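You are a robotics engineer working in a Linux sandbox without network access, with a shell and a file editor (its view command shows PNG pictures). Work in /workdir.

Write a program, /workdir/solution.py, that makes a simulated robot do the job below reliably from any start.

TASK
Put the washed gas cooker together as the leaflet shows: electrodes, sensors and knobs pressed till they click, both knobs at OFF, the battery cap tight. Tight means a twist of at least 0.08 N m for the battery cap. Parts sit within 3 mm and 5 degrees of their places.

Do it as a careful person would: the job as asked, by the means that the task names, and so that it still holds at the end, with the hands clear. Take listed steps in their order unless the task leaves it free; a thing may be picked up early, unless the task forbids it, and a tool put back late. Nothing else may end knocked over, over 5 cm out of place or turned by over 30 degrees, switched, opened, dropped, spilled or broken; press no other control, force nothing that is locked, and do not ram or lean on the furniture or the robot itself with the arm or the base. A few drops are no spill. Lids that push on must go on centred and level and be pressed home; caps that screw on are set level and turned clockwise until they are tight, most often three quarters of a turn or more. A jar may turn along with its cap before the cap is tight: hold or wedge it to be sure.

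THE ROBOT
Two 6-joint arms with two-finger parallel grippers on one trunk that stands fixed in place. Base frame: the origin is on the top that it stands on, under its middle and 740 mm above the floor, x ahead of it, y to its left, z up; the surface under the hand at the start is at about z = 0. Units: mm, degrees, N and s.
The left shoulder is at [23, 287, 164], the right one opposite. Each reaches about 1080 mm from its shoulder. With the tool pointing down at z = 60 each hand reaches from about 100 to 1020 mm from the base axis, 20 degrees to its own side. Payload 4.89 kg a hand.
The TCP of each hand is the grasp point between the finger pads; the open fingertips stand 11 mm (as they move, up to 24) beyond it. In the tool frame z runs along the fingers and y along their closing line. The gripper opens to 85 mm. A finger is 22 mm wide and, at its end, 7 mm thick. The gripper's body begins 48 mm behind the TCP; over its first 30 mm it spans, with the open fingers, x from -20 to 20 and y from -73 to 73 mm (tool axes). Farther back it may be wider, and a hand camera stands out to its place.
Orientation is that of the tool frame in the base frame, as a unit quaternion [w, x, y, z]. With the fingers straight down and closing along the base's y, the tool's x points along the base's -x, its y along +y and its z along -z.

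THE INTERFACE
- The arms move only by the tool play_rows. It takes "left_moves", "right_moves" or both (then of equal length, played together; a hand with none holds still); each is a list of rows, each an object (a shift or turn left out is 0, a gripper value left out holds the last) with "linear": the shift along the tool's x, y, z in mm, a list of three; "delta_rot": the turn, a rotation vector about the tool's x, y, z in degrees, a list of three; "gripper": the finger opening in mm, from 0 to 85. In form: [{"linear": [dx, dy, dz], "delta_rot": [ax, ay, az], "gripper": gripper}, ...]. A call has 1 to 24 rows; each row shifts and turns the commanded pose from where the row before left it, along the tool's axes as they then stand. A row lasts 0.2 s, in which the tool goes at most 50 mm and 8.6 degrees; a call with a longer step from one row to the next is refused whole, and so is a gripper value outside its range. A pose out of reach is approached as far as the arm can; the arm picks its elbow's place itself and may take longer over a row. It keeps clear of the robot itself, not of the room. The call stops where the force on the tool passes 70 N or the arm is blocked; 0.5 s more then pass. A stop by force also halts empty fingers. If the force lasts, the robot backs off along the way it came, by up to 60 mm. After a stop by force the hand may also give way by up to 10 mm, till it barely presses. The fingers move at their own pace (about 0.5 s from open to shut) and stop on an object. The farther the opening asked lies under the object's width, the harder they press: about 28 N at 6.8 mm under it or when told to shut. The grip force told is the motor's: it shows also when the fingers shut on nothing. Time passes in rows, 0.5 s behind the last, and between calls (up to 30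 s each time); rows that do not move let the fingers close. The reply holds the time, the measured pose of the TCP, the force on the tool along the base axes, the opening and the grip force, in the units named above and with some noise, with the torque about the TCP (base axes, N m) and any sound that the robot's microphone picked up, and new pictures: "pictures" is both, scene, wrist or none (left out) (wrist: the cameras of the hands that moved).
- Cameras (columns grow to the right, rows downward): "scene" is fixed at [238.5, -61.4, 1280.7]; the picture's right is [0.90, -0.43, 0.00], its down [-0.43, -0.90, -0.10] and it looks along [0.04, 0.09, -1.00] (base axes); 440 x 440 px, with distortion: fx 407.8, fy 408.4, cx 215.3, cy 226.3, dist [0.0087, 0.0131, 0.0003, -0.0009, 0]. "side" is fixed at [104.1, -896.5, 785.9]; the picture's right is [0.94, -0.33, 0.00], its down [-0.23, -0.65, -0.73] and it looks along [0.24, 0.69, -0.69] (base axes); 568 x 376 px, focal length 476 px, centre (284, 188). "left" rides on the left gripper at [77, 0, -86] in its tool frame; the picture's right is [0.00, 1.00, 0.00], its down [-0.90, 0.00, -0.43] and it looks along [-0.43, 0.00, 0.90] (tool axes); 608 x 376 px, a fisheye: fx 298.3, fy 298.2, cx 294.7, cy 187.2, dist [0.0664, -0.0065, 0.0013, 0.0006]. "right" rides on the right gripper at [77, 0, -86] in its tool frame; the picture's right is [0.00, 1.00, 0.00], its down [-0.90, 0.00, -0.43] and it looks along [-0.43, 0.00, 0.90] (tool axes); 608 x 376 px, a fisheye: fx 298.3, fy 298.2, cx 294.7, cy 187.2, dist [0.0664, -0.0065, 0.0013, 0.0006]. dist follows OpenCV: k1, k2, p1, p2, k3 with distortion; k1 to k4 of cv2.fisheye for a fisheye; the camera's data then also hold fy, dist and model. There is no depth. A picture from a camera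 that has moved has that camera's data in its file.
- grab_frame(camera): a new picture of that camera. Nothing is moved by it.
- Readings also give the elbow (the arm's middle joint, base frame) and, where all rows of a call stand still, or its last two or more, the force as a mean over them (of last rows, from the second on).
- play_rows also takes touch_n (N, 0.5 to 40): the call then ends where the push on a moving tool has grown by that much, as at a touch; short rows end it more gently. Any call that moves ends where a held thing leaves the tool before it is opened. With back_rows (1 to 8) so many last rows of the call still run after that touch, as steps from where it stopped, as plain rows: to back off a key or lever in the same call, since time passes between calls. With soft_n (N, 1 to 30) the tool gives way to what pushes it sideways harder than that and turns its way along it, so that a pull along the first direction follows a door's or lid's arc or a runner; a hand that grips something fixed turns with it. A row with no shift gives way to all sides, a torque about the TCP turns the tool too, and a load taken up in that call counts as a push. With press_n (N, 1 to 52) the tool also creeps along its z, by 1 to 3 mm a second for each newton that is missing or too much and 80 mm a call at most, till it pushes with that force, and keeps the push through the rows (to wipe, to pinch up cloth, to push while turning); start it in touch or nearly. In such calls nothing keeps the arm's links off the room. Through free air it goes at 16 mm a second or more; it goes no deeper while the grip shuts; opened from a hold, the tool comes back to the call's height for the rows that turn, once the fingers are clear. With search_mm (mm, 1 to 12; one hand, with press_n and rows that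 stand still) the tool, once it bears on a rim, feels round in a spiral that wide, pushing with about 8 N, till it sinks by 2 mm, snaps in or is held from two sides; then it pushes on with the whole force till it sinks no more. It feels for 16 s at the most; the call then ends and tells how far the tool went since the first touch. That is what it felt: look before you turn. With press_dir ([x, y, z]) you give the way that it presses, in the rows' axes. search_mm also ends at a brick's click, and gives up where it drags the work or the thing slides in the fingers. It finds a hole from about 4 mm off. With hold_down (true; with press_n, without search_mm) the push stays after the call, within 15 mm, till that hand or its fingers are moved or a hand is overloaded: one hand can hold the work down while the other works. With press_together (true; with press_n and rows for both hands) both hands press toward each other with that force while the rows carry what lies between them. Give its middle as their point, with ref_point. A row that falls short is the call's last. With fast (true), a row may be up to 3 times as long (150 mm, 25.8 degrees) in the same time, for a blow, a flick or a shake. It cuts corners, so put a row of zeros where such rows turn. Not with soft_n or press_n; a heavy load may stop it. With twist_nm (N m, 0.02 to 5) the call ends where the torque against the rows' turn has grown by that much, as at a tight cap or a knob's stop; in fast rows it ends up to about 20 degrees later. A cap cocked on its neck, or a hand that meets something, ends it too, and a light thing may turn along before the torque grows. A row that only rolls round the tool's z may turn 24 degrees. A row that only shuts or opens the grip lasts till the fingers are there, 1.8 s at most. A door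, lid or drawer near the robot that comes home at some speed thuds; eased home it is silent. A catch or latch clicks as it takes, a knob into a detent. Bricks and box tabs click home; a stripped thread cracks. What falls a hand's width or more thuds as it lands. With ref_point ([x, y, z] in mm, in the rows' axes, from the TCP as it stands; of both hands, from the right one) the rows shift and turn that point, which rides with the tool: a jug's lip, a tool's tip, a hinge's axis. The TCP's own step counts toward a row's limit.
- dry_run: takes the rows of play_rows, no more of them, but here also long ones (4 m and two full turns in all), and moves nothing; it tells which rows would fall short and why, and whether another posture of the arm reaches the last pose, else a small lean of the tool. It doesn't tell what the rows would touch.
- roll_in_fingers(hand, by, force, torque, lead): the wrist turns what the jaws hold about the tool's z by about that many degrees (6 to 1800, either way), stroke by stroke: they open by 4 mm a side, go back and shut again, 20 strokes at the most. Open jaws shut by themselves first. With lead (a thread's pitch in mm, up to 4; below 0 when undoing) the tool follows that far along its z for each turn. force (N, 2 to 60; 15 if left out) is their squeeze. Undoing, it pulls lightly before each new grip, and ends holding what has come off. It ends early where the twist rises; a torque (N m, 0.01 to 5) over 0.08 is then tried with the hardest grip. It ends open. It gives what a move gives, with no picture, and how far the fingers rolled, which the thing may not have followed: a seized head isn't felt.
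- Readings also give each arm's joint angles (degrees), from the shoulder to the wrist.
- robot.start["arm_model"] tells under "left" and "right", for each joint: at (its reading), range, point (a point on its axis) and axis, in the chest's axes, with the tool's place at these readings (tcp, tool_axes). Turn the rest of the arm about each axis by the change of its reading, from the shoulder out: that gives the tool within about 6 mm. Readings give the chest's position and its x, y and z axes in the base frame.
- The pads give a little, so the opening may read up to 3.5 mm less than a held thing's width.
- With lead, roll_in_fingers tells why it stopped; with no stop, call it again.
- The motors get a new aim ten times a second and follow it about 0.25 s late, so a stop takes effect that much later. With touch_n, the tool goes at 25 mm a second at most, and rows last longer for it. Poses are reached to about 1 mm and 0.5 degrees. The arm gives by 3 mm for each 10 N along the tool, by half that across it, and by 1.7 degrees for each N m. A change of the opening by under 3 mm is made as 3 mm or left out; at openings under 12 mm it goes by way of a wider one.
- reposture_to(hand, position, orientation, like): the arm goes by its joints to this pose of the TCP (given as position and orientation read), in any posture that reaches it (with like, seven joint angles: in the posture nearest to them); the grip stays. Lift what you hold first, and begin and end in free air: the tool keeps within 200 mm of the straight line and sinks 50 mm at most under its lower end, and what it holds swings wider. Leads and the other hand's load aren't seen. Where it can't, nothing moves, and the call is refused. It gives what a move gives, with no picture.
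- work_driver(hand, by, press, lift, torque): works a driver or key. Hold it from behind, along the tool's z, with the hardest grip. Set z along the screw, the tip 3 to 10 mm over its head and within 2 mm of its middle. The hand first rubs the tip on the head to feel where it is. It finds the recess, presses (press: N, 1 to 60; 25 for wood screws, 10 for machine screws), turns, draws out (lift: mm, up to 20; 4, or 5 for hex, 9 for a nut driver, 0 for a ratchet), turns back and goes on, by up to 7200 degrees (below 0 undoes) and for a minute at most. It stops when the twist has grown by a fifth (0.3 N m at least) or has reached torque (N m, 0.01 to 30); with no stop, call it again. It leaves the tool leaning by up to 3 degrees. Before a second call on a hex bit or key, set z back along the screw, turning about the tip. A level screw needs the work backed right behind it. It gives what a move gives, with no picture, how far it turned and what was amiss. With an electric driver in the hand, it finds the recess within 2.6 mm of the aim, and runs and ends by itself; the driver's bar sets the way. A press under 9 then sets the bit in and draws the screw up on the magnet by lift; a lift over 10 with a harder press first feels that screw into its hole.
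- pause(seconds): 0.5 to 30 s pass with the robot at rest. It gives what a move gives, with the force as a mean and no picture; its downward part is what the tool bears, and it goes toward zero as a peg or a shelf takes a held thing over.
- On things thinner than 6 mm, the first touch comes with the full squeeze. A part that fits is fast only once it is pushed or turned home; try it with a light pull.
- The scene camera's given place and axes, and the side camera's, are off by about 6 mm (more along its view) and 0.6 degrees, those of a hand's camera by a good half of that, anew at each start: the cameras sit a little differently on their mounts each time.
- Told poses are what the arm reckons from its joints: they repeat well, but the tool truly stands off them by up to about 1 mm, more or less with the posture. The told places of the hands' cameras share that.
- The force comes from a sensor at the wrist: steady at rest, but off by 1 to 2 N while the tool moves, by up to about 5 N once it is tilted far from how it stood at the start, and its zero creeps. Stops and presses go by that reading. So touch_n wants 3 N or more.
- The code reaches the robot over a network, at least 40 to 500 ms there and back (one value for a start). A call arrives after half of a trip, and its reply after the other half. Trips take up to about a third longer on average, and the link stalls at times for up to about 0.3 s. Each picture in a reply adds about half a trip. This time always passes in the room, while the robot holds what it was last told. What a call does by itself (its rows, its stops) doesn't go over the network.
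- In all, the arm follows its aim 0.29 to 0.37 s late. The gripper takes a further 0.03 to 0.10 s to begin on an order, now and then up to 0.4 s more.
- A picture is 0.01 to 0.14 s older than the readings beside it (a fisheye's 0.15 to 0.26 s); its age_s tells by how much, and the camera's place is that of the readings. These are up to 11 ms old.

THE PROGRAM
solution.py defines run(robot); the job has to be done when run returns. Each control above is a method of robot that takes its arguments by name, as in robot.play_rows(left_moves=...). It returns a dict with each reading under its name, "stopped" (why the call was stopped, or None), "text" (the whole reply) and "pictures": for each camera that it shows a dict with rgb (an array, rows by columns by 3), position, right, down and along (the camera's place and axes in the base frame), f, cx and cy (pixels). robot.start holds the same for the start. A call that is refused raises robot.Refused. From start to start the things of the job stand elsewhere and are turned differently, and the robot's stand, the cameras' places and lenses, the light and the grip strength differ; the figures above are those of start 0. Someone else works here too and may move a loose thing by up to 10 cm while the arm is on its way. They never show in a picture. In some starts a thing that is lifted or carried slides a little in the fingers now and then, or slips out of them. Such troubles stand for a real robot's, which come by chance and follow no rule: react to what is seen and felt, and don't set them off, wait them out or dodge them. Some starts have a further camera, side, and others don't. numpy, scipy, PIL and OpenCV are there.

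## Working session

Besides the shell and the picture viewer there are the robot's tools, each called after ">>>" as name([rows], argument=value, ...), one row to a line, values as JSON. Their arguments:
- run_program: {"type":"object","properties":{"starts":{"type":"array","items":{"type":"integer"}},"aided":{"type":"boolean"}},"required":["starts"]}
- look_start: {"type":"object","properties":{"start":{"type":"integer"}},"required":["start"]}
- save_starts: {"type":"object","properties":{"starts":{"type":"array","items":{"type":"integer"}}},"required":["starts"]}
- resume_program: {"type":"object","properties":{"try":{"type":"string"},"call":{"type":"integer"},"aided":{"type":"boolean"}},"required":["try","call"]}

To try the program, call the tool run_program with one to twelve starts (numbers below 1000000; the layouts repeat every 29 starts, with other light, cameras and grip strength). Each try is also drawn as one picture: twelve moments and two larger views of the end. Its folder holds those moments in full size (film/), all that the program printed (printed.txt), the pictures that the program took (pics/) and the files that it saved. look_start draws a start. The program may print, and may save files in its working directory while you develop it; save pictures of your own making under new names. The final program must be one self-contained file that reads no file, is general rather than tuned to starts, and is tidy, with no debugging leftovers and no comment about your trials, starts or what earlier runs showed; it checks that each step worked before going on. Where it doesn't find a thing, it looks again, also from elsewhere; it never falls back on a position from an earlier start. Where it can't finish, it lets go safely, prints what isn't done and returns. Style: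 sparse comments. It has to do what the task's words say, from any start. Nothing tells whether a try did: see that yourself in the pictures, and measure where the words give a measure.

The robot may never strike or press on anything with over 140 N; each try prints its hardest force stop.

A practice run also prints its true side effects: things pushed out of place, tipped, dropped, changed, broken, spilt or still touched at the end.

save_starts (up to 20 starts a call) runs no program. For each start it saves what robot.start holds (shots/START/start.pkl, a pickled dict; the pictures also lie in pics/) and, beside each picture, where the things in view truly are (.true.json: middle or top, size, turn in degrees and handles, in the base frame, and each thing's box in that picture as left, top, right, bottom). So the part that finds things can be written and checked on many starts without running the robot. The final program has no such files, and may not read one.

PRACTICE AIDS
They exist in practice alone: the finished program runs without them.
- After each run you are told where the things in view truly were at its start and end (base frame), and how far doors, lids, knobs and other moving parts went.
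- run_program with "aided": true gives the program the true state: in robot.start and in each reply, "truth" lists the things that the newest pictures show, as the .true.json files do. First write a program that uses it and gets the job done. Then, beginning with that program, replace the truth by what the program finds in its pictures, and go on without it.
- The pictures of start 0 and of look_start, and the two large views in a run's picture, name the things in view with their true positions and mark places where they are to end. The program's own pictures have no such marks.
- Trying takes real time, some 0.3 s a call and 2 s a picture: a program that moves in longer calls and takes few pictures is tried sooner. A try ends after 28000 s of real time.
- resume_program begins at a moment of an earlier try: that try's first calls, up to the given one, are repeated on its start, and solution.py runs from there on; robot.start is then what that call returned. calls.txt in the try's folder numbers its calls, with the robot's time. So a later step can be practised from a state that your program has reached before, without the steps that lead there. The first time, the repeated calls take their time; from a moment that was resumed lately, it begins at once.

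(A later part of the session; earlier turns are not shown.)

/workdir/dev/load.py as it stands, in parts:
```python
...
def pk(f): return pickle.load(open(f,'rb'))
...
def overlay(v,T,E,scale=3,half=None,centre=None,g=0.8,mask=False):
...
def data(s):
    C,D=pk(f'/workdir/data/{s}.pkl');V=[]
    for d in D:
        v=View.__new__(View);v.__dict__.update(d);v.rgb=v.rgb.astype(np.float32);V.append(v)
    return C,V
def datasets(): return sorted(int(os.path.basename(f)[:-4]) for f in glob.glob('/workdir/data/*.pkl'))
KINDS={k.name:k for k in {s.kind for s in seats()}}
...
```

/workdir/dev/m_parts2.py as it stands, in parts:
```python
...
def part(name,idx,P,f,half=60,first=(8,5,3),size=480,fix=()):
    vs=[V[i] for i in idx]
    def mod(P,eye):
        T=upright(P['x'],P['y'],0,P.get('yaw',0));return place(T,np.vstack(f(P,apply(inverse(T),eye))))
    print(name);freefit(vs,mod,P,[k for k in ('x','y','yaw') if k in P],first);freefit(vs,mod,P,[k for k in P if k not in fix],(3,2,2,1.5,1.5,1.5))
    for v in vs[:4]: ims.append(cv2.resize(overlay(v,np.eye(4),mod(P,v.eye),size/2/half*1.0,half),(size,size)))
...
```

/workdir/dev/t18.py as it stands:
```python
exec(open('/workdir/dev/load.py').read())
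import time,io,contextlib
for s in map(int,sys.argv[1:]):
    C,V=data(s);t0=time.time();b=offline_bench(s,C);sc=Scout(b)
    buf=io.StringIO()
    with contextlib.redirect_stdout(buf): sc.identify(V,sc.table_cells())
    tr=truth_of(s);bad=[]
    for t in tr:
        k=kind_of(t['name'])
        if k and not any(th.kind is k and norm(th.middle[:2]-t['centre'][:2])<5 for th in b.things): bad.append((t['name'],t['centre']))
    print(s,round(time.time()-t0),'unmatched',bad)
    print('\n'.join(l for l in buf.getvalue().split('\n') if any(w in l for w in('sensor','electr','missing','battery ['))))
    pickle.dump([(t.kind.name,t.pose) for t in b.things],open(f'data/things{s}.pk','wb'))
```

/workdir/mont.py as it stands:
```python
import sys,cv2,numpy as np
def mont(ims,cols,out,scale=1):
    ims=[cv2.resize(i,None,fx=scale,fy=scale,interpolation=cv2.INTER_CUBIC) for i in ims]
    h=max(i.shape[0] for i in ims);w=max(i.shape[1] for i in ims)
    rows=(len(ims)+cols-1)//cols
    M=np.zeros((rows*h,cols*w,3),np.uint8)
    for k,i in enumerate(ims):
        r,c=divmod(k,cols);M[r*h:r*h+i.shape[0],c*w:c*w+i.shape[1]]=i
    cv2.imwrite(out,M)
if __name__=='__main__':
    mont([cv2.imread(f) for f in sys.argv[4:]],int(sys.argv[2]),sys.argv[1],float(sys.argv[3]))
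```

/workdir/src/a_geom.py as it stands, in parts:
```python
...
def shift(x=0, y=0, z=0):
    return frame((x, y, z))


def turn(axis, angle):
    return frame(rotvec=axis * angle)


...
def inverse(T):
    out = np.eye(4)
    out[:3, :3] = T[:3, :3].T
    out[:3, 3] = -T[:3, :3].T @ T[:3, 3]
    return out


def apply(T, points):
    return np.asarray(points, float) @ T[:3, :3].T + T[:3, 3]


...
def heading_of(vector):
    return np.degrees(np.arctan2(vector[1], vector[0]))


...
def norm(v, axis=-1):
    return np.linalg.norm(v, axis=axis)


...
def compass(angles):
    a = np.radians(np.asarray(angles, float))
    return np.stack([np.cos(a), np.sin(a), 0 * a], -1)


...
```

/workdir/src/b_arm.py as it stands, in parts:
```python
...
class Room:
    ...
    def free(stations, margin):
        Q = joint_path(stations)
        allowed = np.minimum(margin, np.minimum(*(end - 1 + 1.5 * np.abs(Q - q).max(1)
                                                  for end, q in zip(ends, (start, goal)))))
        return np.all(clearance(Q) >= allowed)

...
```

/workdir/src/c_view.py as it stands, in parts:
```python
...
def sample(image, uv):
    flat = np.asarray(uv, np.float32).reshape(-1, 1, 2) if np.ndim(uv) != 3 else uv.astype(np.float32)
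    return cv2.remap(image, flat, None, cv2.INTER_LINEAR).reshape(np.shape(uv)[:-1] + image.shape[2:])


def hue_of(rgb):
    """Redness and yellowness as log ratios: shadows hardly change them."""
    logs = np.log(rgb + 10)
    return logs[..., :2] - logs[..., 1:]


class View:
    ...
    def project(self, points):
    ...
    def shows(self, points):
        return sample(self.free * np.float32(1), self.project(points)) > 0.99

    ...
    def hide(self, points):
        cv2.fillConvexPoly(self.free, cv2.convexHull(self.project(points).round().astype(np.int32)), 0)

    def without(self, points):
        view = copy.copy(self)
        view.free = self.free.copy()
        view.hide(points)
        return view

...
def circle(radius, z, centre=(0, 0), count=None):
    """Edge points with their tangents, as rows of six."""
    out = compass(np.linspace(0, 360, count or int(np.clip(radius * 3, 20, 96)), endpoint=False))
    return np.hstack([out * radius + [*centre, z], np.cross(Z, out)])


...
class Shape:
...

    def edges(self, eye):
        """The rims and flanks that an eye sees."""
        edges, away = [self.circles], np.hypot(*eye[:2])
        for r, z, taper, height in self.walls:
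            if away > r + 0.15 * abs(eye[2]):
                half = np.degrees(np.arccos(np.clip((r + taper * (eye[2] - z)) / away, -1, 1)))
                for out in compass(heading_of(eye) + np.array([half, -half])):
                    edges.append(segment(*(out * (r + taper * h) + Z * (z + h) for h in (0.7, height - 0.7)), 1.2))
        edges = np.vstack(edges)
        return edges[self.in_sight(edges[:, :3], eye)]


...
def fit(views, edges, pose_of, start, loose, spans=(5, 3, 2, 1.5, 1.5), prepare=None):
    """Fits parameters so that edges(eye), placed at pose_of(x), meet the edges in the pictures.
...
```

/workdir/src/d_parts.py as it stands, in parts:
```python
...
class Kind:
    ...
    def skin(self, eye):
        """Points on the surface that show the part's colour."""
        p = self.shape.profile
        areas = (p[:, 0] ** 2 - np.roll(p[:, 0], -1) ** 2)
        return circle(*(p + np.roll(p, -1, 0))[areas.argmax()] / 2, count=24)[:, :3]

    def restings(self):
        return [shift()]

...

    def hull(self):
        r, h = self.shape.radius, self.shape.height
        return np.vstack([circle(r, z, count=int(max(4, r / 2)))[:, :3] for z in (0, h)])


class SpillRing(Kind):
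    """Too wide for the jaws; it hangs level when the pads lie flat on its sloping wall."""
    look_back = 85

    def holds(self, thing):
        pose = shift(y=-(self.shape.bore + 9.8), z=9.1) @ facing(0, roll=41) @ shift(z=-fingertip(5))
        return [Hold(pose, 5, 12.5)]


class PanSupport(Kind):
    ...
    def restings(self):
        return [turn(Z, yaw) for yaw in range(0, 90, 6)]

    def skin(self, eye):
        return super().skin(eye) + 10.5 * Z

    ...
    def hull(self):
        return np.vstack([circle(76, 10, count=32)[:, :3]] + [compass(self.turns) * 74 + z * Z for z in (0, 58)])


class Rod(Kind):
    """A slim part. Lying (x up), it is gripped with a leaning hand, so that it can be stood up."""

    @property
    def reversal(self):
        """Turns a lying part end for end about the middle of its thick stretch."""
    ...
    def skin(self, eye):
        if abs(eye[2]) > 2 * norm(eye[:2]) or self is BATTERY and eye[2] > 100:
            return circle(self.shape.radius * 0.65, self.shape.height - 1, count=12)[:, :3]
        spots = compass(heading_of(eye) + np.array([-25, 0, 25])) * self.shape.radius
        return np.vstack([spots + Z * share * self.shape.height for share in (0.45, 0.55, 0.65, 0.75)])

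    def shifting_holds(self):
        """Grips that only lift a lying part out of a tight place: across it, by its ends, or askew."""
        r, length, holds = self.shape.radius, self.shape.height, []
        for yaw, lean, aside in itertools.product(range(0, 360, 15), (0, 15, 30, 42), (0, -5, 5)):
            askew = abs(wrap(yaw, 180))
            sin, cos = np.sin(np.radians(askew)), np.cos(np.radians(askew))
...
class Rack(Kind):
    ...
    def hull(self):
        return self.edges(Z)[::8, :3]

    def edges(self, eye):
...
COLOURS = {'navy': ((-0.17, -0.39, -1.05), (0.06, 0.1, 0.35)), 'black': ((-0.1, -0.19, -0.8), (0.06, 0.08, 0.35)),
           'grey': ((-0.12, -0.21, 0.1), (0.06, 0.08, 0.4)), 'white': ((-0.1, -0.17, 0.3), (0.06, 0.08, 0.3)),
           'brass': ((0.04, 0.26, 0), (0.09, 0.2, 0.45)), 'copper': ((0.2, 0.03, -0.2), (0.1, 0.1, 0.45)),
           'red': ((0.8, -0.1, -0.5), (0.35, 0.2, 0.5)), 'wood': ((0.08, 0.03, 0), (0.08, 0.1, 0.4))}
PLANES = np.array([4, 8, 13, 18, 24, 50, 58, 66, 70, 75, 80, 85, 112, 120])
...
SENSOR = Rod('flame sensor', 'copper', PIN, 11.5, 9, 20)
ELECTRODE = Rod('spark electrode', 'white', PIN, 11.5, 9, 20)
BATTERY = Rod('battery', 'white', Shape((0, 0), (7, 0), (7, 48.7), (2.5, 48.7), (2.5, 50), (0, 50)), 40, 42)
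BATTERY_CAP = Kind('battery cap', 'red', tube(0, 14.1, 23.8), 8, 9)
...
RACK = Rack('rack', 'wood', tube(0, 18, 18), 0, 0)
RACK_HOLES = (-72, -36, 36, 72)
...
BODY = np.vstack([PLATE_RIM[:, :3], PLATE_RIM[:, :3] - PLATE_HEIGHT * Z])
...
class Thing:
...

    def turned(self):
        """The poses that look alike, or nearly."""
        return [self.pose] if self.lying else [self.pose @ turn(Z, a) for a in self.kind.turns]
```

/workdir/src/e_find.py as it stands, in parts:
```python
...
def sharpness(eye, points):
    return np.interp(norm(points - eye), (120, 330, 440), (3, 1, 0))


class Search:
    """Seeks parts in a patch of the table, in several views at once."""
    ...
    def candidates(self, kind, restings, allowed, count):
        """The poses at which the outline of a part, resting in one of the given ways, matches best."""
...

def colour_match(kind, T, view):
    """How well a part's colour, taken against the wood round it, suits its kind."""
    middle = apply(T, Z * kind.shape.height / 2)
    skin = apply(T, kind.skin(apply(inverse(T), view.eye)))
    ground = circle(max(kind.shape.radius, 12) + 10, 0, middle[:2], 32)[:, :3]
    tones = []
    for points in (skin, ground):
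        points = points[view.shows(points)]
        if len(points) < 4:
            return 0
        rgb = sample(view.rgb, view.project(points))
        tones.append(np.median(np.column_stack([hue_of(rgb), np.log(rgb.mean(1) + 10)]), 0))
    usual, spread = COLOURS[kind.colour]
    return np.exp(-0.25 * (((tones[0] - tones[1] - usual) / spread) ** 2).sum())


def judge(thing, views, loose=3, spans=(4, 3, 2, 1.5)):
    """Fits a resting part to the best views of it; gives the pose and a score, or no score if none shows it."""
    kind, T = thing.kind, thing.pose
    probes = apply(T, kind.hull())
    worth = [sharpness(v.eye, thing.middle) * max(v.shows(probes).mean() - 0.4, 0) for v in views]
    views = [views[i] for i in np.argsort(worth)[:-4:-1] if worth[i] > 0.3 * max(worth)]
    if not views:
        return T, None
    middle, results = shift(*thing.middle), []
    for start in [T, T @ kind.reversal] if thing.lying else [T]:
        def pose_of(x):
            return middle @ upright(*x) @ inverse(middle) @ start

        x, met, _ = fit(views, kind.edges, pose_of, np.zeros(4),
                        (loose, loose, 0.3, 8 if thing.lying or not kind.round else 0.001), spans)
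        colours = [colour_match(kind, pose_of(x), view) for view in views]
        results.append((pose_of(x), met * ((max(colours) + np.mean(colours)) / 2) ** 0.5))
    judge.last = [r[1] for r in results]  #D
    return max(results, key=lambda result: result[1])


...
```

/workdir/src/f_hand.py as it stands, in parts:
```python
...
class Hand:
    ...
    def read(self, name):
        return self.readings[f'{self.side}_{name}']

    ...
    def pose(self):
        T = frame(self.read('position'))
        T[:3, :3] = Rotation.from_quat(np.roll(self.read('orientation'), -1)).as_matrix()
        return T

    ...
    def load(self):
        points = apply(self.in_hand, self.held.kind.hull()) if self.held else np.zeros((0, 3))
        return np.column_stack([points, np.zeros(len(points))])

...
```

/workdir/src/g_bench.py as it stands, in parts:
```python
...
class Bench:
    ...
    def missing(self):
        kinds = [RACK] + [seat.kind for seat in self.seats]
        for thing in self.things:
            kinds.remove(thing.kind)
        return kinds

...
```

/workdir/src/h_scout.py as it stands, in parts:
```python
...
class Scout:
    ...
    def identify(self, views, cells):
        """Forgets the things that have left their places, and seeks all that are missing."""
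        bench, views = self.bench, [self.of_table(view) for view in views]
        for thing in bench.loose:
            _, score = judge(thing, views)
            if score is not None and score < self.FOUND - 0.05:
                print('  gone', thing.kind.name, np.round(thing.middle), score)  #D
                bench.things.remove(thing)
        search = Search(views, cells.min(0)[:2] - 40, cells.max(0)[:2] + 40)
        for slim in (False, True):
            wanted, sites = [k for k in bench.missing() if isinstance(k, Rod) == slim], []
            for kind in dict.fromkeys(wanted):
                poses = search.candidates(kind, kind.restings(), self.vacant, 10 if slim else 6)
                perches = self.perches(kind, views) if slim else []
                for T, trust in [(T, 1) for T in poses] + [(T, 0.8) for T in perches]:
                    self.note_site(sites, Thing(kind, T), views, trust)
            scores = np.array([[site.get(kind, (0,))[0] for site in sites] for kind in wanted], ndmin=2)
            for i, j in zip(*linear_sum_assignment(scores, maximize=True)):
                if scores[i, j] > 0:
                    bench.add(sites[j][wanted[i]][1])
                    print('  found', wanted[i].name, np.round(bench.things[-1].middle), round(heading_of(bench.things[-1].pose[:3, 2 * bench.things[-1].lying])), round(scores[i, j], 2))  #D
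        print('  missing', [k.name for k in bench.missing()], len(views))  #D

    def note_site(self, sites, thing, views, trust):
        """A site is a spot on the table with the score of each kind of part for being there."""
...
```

View /tmp/a.png

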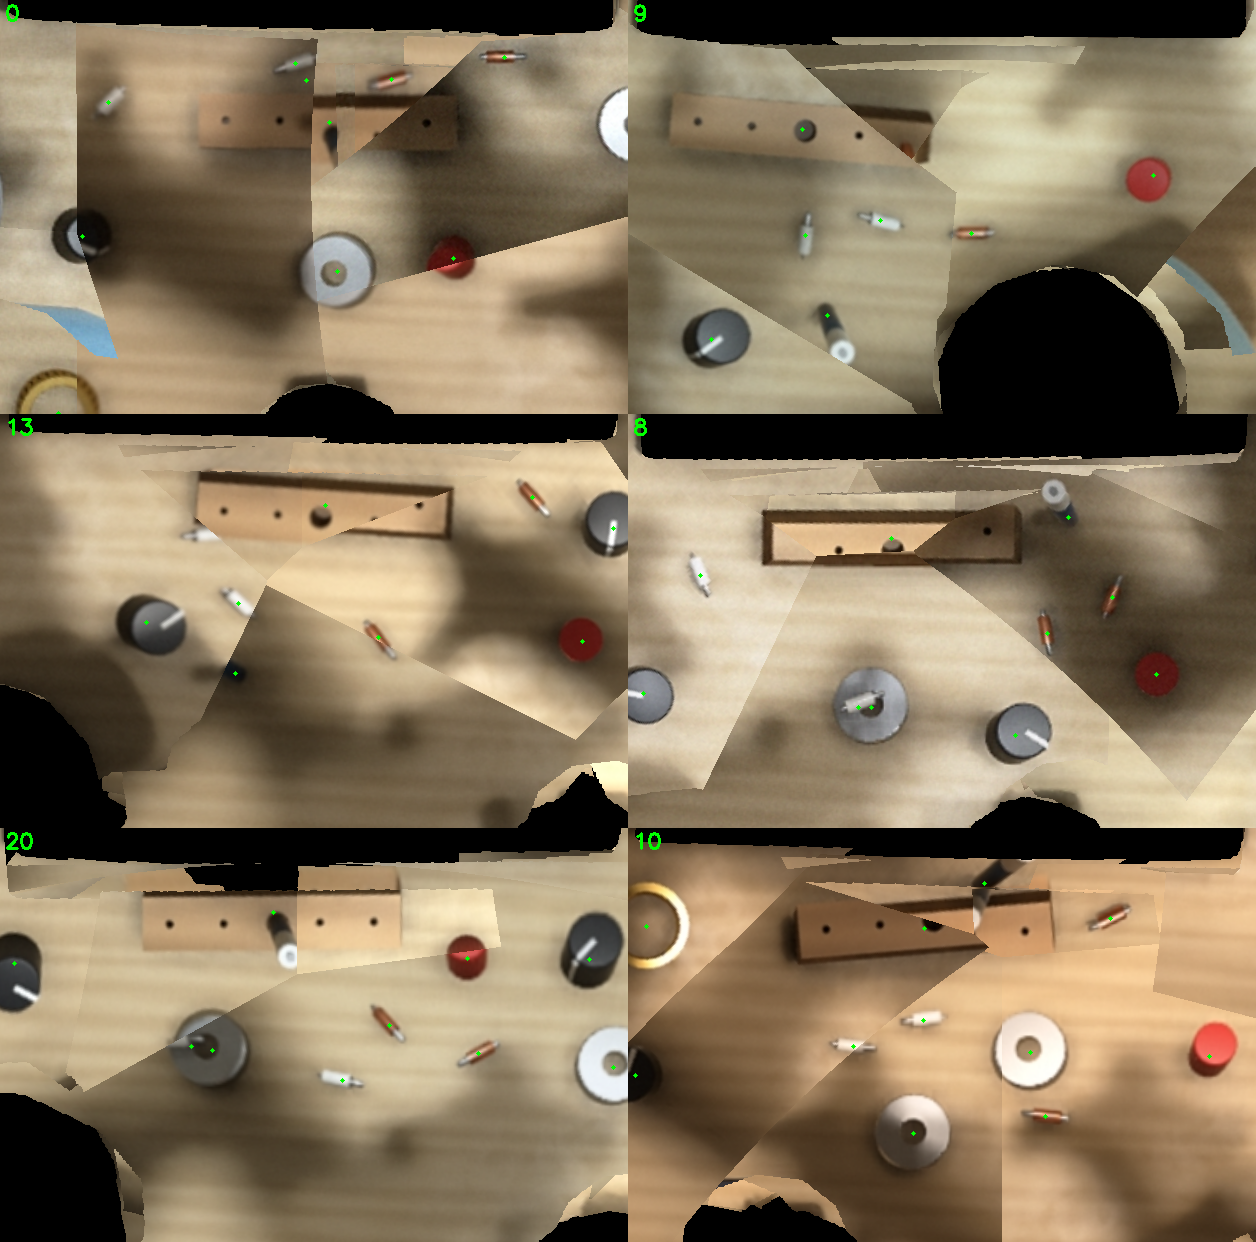

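```bash
cd /workdir && cat > dev/ed.py <<'E'
def sub(f,a,b,n=1):
    f='/workdir/src/'+f if '/' not in f else f
    s=open(f).read();assert a in s,(f,a);open(f,'w').write(s.replace(a,b,n))
E
python3 - <<'E'
exec(open('dev/ed.py').read())
sub('d_parts.py','''    def hull(self):
        r, h = self.shape.radius, self.shape.height
        return np.vstack([circle(r, z, count=int(max(4, r / 2)))[:, :3] for z in (0, h)])
''','''    def hull(self):
        r, h = self.shape.radius, self.shape.height
        return np.vstack([circle(r, z, count=int(max(6, r / 2)))[:, :3] for z in (0, h)])

    def pieces(self):
        """Convex pieces that together cover the part."""
        if self.shape.bore < 30:
            return [self.hull()]
        return [np.vstack([compass([a, a + 22.5]) * r + z * Z for r, z in self.shape.profile])
                for a in np.arange(0, 360, 22.5)]

    def patches(self, eye):
        return [(self.colour, self.skin(eye))]
''')
sub('d_parts.py','''+ [compass(self.turns) * 74 + z * Z for z in (0, 58)])
''','''+ [compass(self.turns) * 74 + z * Z for z in (0, 58)])

    def pieces(self):
        fin = [(x, y, z) for y in (-3, 3) for x, z in ((30, 46), (30, 59), (76, 59), (76, 46))]
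        leg = list(itertools.product((65, 76), (-3, 3), (0, 59)))
        return ([piece + 10.5 * Z for piece in super().pieces()]
                + [apply(turn(Z, yaw), piece) for yaw in self.turns for piece in (fin, leg)])
''')
sub('d_parts.py','''        if abs(eye[2]) > 2 * norm(eye[:2]) or self is BATTERY and eye[2] > 100:
            return circle(self.shape.radius * 0.65, self.shape.height - 1, count=12)[:, :3]
        spots = compass(heading_of(eye) + np.array([-25, 0, 25])) * self.shape.radius
        return np.vstack([spots + Z * share * self.shape.height for share in (0.45, 0.55, 0.65, 0.75)])
''','''        spots = compass(heading_of(eye) + np.array([-25, 0, 25])) * self.shape.radius
        return np.vstack([spots + Z * share * self.shape.height for share in (0.5, 0.6, 0.7, 0.8)])

    def patches(self, eye):
        top = circle(self.shape.radius * 0.7, self.shape.profile[:, 1][-4], count=12)[:, :3]
        flank = [(self.colour, self.skin(eye))] * int(eye[2] < 5 * norm(eye[:2]))
        return flank + [('grey' if self is BATTERY else self.colour, top)] * int(eye[2] > 2 * norm(eye[:2]))
''')
sub('d_parts.py',"Rod('battery', 'white'","Rod('battery', 'black'")
sub('d_parts.py','''        return self.edges(Z)[::8, :3]
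''','''        return np.array(list(itertools.product((-18, 18), range(-90, 91, 45), (0, 17.8))))
''')
sub('d_parts.py','''    def turned(self):''','''    def edges(self, eye):
        """A slim part that stands in the rack shows only what is above it."""
        edges = self.kind.edges(eye)
        racked = isinstance(self.kind, Rod) and not self.lying and 2 < self.pose[2, 3] < 12
        return edges[edges[:, 2] + self.pose[2, 3] > 17.5] if racked else edges

    def turned(self):''')
sub('e_find.py','fit(views, kind.edges, pose_of','fit(views, thing.edges, pose_of')
s=open('src/e_find.py').read();a=s.index('def colour_match');b=s.index('def judge')
s=s[:a]+'''def tone_of(view, points):
    points = points[view.shows(points)]
    if len(points) < 4:
        return np.full(3, 9)
    rgb = sample(view.rgb, view.project(points))
    return np.median(np.column_stack([hue_of(rgb), np.log(rgb.mean(1) + 10)]), 0)


def colour_match(kind, T, view):
    """How well a part's colours, taken against the wood round it, suit its kind."""
    middle = apply(T, Z * kind.shape.height / 2)
    ground = tone_of(view, circle(max(kind.shape.radius, 12) + 10, 0, middle[:2], 32)[:, :3])
    misfits = [(tone_of(view, apply(T, points)) - ground - COLOURS[colour][0]) / COLOURS[colour][1]
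               for colour, points in kind.patches(apply(inverse(T), view.eye))]
    return np.exp(-0.75 * np.mean(np.square(misfits)))


'''+s[b:]
s=s.replace("return np.full(3, 9)","return np.full(3, np.nan)").replace("return np.exp(-0.75 * np.mean(np.square(misfits)))","return np.nan_to_num(np.exp(-0.75 * np.mean(np.square(misfits))))")
open('src/e_find.py','w').write(s)
sub('c_view.py','''    def without(self, points):
        view = copy.copy(self)
        view.free = self.free.copy()
        view.hide(points)
        return view''','''    def without(self, *pieces):
        view = copy.copy(self)
        view.free = self.free.copy()
        for points in pieces:
            view.hide(points)
        return view''')
sub('h_scout.py','''        search = Search(views, cells.min(0)[:2] - 40, cells.max(0)[:2] + 40)
        for slim in (False, True):
            wanted, sites = [k for k in bench.missing() if isinstance(k, Rod) == slim], []
            for kind in dict.fromkeys(wanted):
                poses = search.candidates(kind, kind.restings(), self.vacant, 10 if slim else 6)
                perches = self.perches(kind, views) if slim else []
                for T, trust in [(T, 1) for T in poses] + [(T, 0.8) for T in perches]:
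                    self.note_site(sites, Thing(kind, T), views, trust)
''','''        for slim in (False, True):
            wanted, sites = [k for k in bench.missing() if isinstance(k, Rod) == slim], []
            known = [apply(t.pose, piece) for t in bench.loose for piece in t.kind.pieces()]
            search = Search([view.without(*known) for view in views], cells.min(0)[:2] - 40, cells.max(0)[:2] + 40)
            for kind in dict.fromkeys(wanted):
                for T in search.candidates(kind, kind.restings(), self.vacant, 10 if slim else 6):
                    self.note_site(sites, Thing(kind, T), search.views, 1)
                for T in self.perches(kind, views) if slim else []:
                    self.note_site(sites, Thing(kind, T), views, 0.9)
''')
sub('e_find.py','''    judge.last = [r[1] for r in results]  #D
''','''    judge.last = [r[1] for r in results], met, colours  #D
''')
E
cat > /tmp/q.py <<'E'
exec(open('/workdir/dev/load.py').read())
for s in datasets():
    C,V=data(s);V=[v.without(apply(C,BODY)) for v in V];th=[Thing(KINDS.get(n,RACK),T) for n,T in pk(f'data/things{s}.pk')]
    rack=[t for t in th if t.kind is RACK][0];out=[]
    for k,holes in((BATTERY,[(0,0,4)]),(SENSOR,[(0,y,9) for y in RACK_HOLES]),(ELECTRODE,[(0,y,9) for y in RACK_HOLES])):
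        for h in holes:
            T,sc=judge(Thing(k,rack.pose@shift(*h)),V)
            if sc and sc>.2: out.append((k.name[:8],h[1],round(sc,2),round(judge.last[1],2),np.round(judge.last[2],2).tolist()))
    b=[t for t in th if t.kind is BATTERY][0];T,sc=judge(b,V)
    print(s,out,'| battery',round(sc,2),round(judge.last[1],2),np.round(judge.last[2],2))
E
python3 /tmp/q.py | sed 's/np.float64//g'
```

```text
0 [('battery', 0, (0.83), (0.86), [0.93, 0.89, 0.91])] | battery 0.11 0.47 [0.02 0.05 0.02]
1 [] | battery 0.77 0.81 [0.74 0.84 0.97]
2 [] | battery 0.79 0.81 [0.92 0.91 0.97]
3 [] | battery 0.53 0.67 [0.25 0.69 0.72]
4 [] | battery 0.75 0.82 [0.88 0.71 0.82]
5 [] | battery 0.41 0.6 [0.6  0.26 0.19]
6 [] | battery 0.66 0.77 [0.46 0.39 0.91]
7 [] | battery 0.5 0.79 [0.34 0.43 0.35]
8 [] | battery 0.65 0.85 [0.69 0.38 0.37]
9 [('flame se', -72, (0.31), (0.76), [0.19, 0.04, 0.17]), ('flame se', 72, (0.21), (0.35), [0.36])] | battery 0.77 0.86 [0.81 0.77]
10 [] | battery 0.51 0.75 [0.29 0.56 0.21]
11 [] | battery 0.46 0.83 [0.28 0.14 0.35]
12 [] | battery 0.61 0.67 [0.67 0.55 0.95]
13 [] | battery 0.69 0.8 [0.12 0.74 0.92]
20 [('battery', 0, (0.84), (0.91), [0.55, 0.94])] | battery 0.84 0.91 [0.55 0.94]
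```

```bash
cd /workdir && cat > /tmp/q.py <<'E'
exec(open('/workdir/dev/load.py').read())
np.set_printoptions(precision=2,suppress=True,linewidth=200)
tones={};ims=[]
for s in datasets():
    C,V=data(s);V=[v.without(apply(C,BODY)) for v in V];th=[Thing(KINDS.get(n,RACK),T) for n,T in pk(f'data/things{s}.pk')]
    rack=[t for t in th if t.kind is RACK][0]
    b=[t for t in th if t.kind is BATTERY][0]
    if s==0: b.pose=rack.pose@shift(z=4)
    for t in [b]+([Thing(SENSOR,rack.pose@shift(0,-72,9))] if s==9 else [])+[t for t in th if t.kind in(SENSOR,ELECTRODE) and t.middle[0]<400]:
        t.pose,_=judge(t,V);kind=t.kind
        probes=apply(t.pose,kind.hull());worth=[sharpness(v.eye,t.middle)*max(v.shows(probes).mean()-.4,0) for v in V]
        for i in np.argsort(worth)[:-4:-1]:
            v=V[i]
            if worth[i]<.3*max(worth): continue
            g=tone_of(v,circle(22,0,t.middle[:2],32)[:,:3])
            for c,p in kind.patches(apply(inverse(t.pose),v.eye)): tones.setdefault((kind.name,c,t.lying),[]).append(tone_of(v,apply(t.pose,p))-g)
            if (kind is BATTERY and s in(0,5,10,11,13)) or (kind is SENSOR and not t.lying): ims.append(overlay(v,t.pose,t.edges(apply(inverse(t.pose),v.eye))[::3],scale=4,half=32))
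for k,t in tones.items():
    t=np.array(t);print(k,len(t),np.nanpercentile(t,[3,50,97],axis=0).T.ravel())
while len(ims)%6: ims.append(ims[0]*0)
cv2.imwrite('/tmp/a.png',np.vstack([np.hstack(ims[i:i+6]) for i in range(0,len(ims),6)]))
E
rm -f /tmp/a.png; python3 /tmp/q.py
```

```text
('battery', 'black', np.False_) 40 [-0.16 -0.08  0.01 -0.28 -0.12  0.01 -0.96 -0.82 -0.22]
('flame sensor', 'copper', np.True_) 73 [ 0.07  0.25  0.33 -0.06  0.07  0.16 -0.65 -0.23  0.15]
('spark electrode', 'white', np.True_) 80 [-0.16 -0.1  -0.04 -0.23 -0.18 -0.08  0.15  0.27  0.52]
('battery', 'grey', np.False_) 21 [-0.18 -0.12 -0.08 -0.23 -0.19 -0.15  0.04  0.38  0.85]
('flame sensor', 'copper', np.False_) 3 [ 0.34  0.36  0.39  0.24  0.24  0.32 -0.46 -0.34 -0.32]
```

View /tmp/a.png

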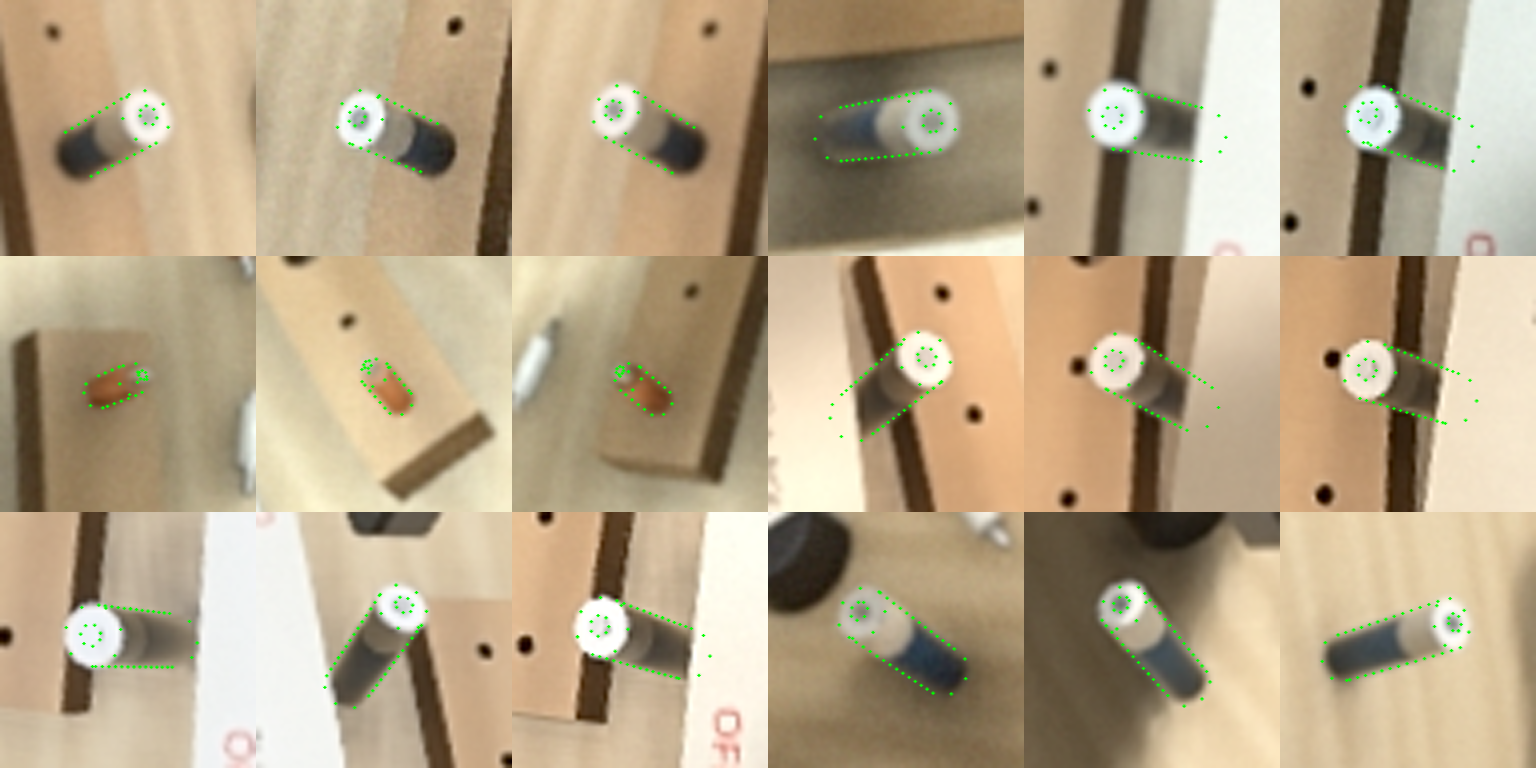

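```bash
cd /workdir && python3 - <<'E'
exec(open('dev/ed.py').read())
sub('d_parts.py','''spots + Z * share * self.shape.height for share in (0.5, 0.6, 0.7, 0.8)]''','''spots + Z * z for z in (17, 20, 23, 26)]''')
sub('d_parts.py',"('grey' if self is BATTERY","('white' if self is BATTERY")
sub('d_parts.py',"Rod('battery', 'black'","Rod('battery', 'blue'")
sub('d_parts.py',"'copper': ((0.2, 0.03, -0.2), (0.1, 0.1, 0.45)),","'copper': ((0.26, 0.1, -0.25), (0.11, 0.13, 0.4)),")
sub('d_parts.py',"'wood': ((0.08, 0.03, 0), (0.08, 0.1, 0.4))}","'wood': ((0.08, 0.03, 0), (0.08, 0.1, 0.4)),\n           'blue': ((-0.2, -0.3, -0.85), (0.17, 0.22, 0.35))}")
E
(timeout 550 python3 dev/t18.py 0 1 2 3 4 5 6 7 > /tmp/o1 2>&1 &  timeout 550 python3 dev/t18.py 8 9 10 11 12 13 20 > /tmp/o2 2>&1; wait); cat /tmp/o1 /tmp/o2 | awk '/found/{printf "%s:%s ",$3,$NF;next}{print}'
```

```text
0 23 unmatched []
sensor:0.66 sensor:0.59 electrode:0.63 electrode:0.62 [245.:0.64   missing [] 19
1 24 unmatched []
sensor:0.73 sensor:0.82 electrode:0.59 electrode:0.74 [139.:0.72   missing [] 23
2 26 unmatched []
sensor:0.72 sensor:0.76 electrode:0.7 electrode:0.68 [220.:0.76   missing [] 22
3 27 unmatched []
sensor:0.54 sensor:0.69 electrode:0.77 electrode:0.62 [176.:0.59   missing [] 25
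4 27 unmatched []
sensor:0.73 sensor:0.71 electrode:0.68 electrode:0.68 [:0.76   missing [] 23
5 26 unmatched []
sensor:0.65 sensor:0.6 electrode:0.59 electrode:0.55 [281.:0.69   missing [] 21
6 25 unmatched []
sensor:0.65 sensor:0.47 electrode:0.67 electrode:0.56 [:0.66   missing [] 20
7 27 unmatched []
sensor:0.71 sensor:0.52 electrode:0.69 electrode:0.62 [279.:0.61   missing [] 22
8 23 unmatched []
sensor:0.69 sensor:0.6 electrode:0.42 electrode:0.76 [258.:0.72   missing [] 21
9 23 unmatched []
sensor:0.51 sensor:0.51 electrode:0.58 electrode:0.56 [110.:0.75   missing [] 20
10 25 unmatched [('ignition battery', [290.0, -133.0, 25.0])]
sensor:0.65 sensor:0.72 electrode:0.61 electrode:0.57 [570.:0.36   missing [] 20
11 25 unmatched []
sensor:0.79 sensor:0.75 electrode:0.79 electrode:0.62 [285.:0.6   missing [] 22
12 27 unmatched []
sensor:0.68 sensor:0.68 electrode:0.68 electrode:0.6 [:0.61   missing [] 23
13 26 unmatched []
sensor:0.63 sensor:0.6 electrode:0.59 electrode:0.62 [149.:0.76   missing [] 21
20 23 unmatched []
sensor:0.69 sensor:0.56 electrode:0.69 electrode:0.5 [272.:0.6   missing [] 15
```

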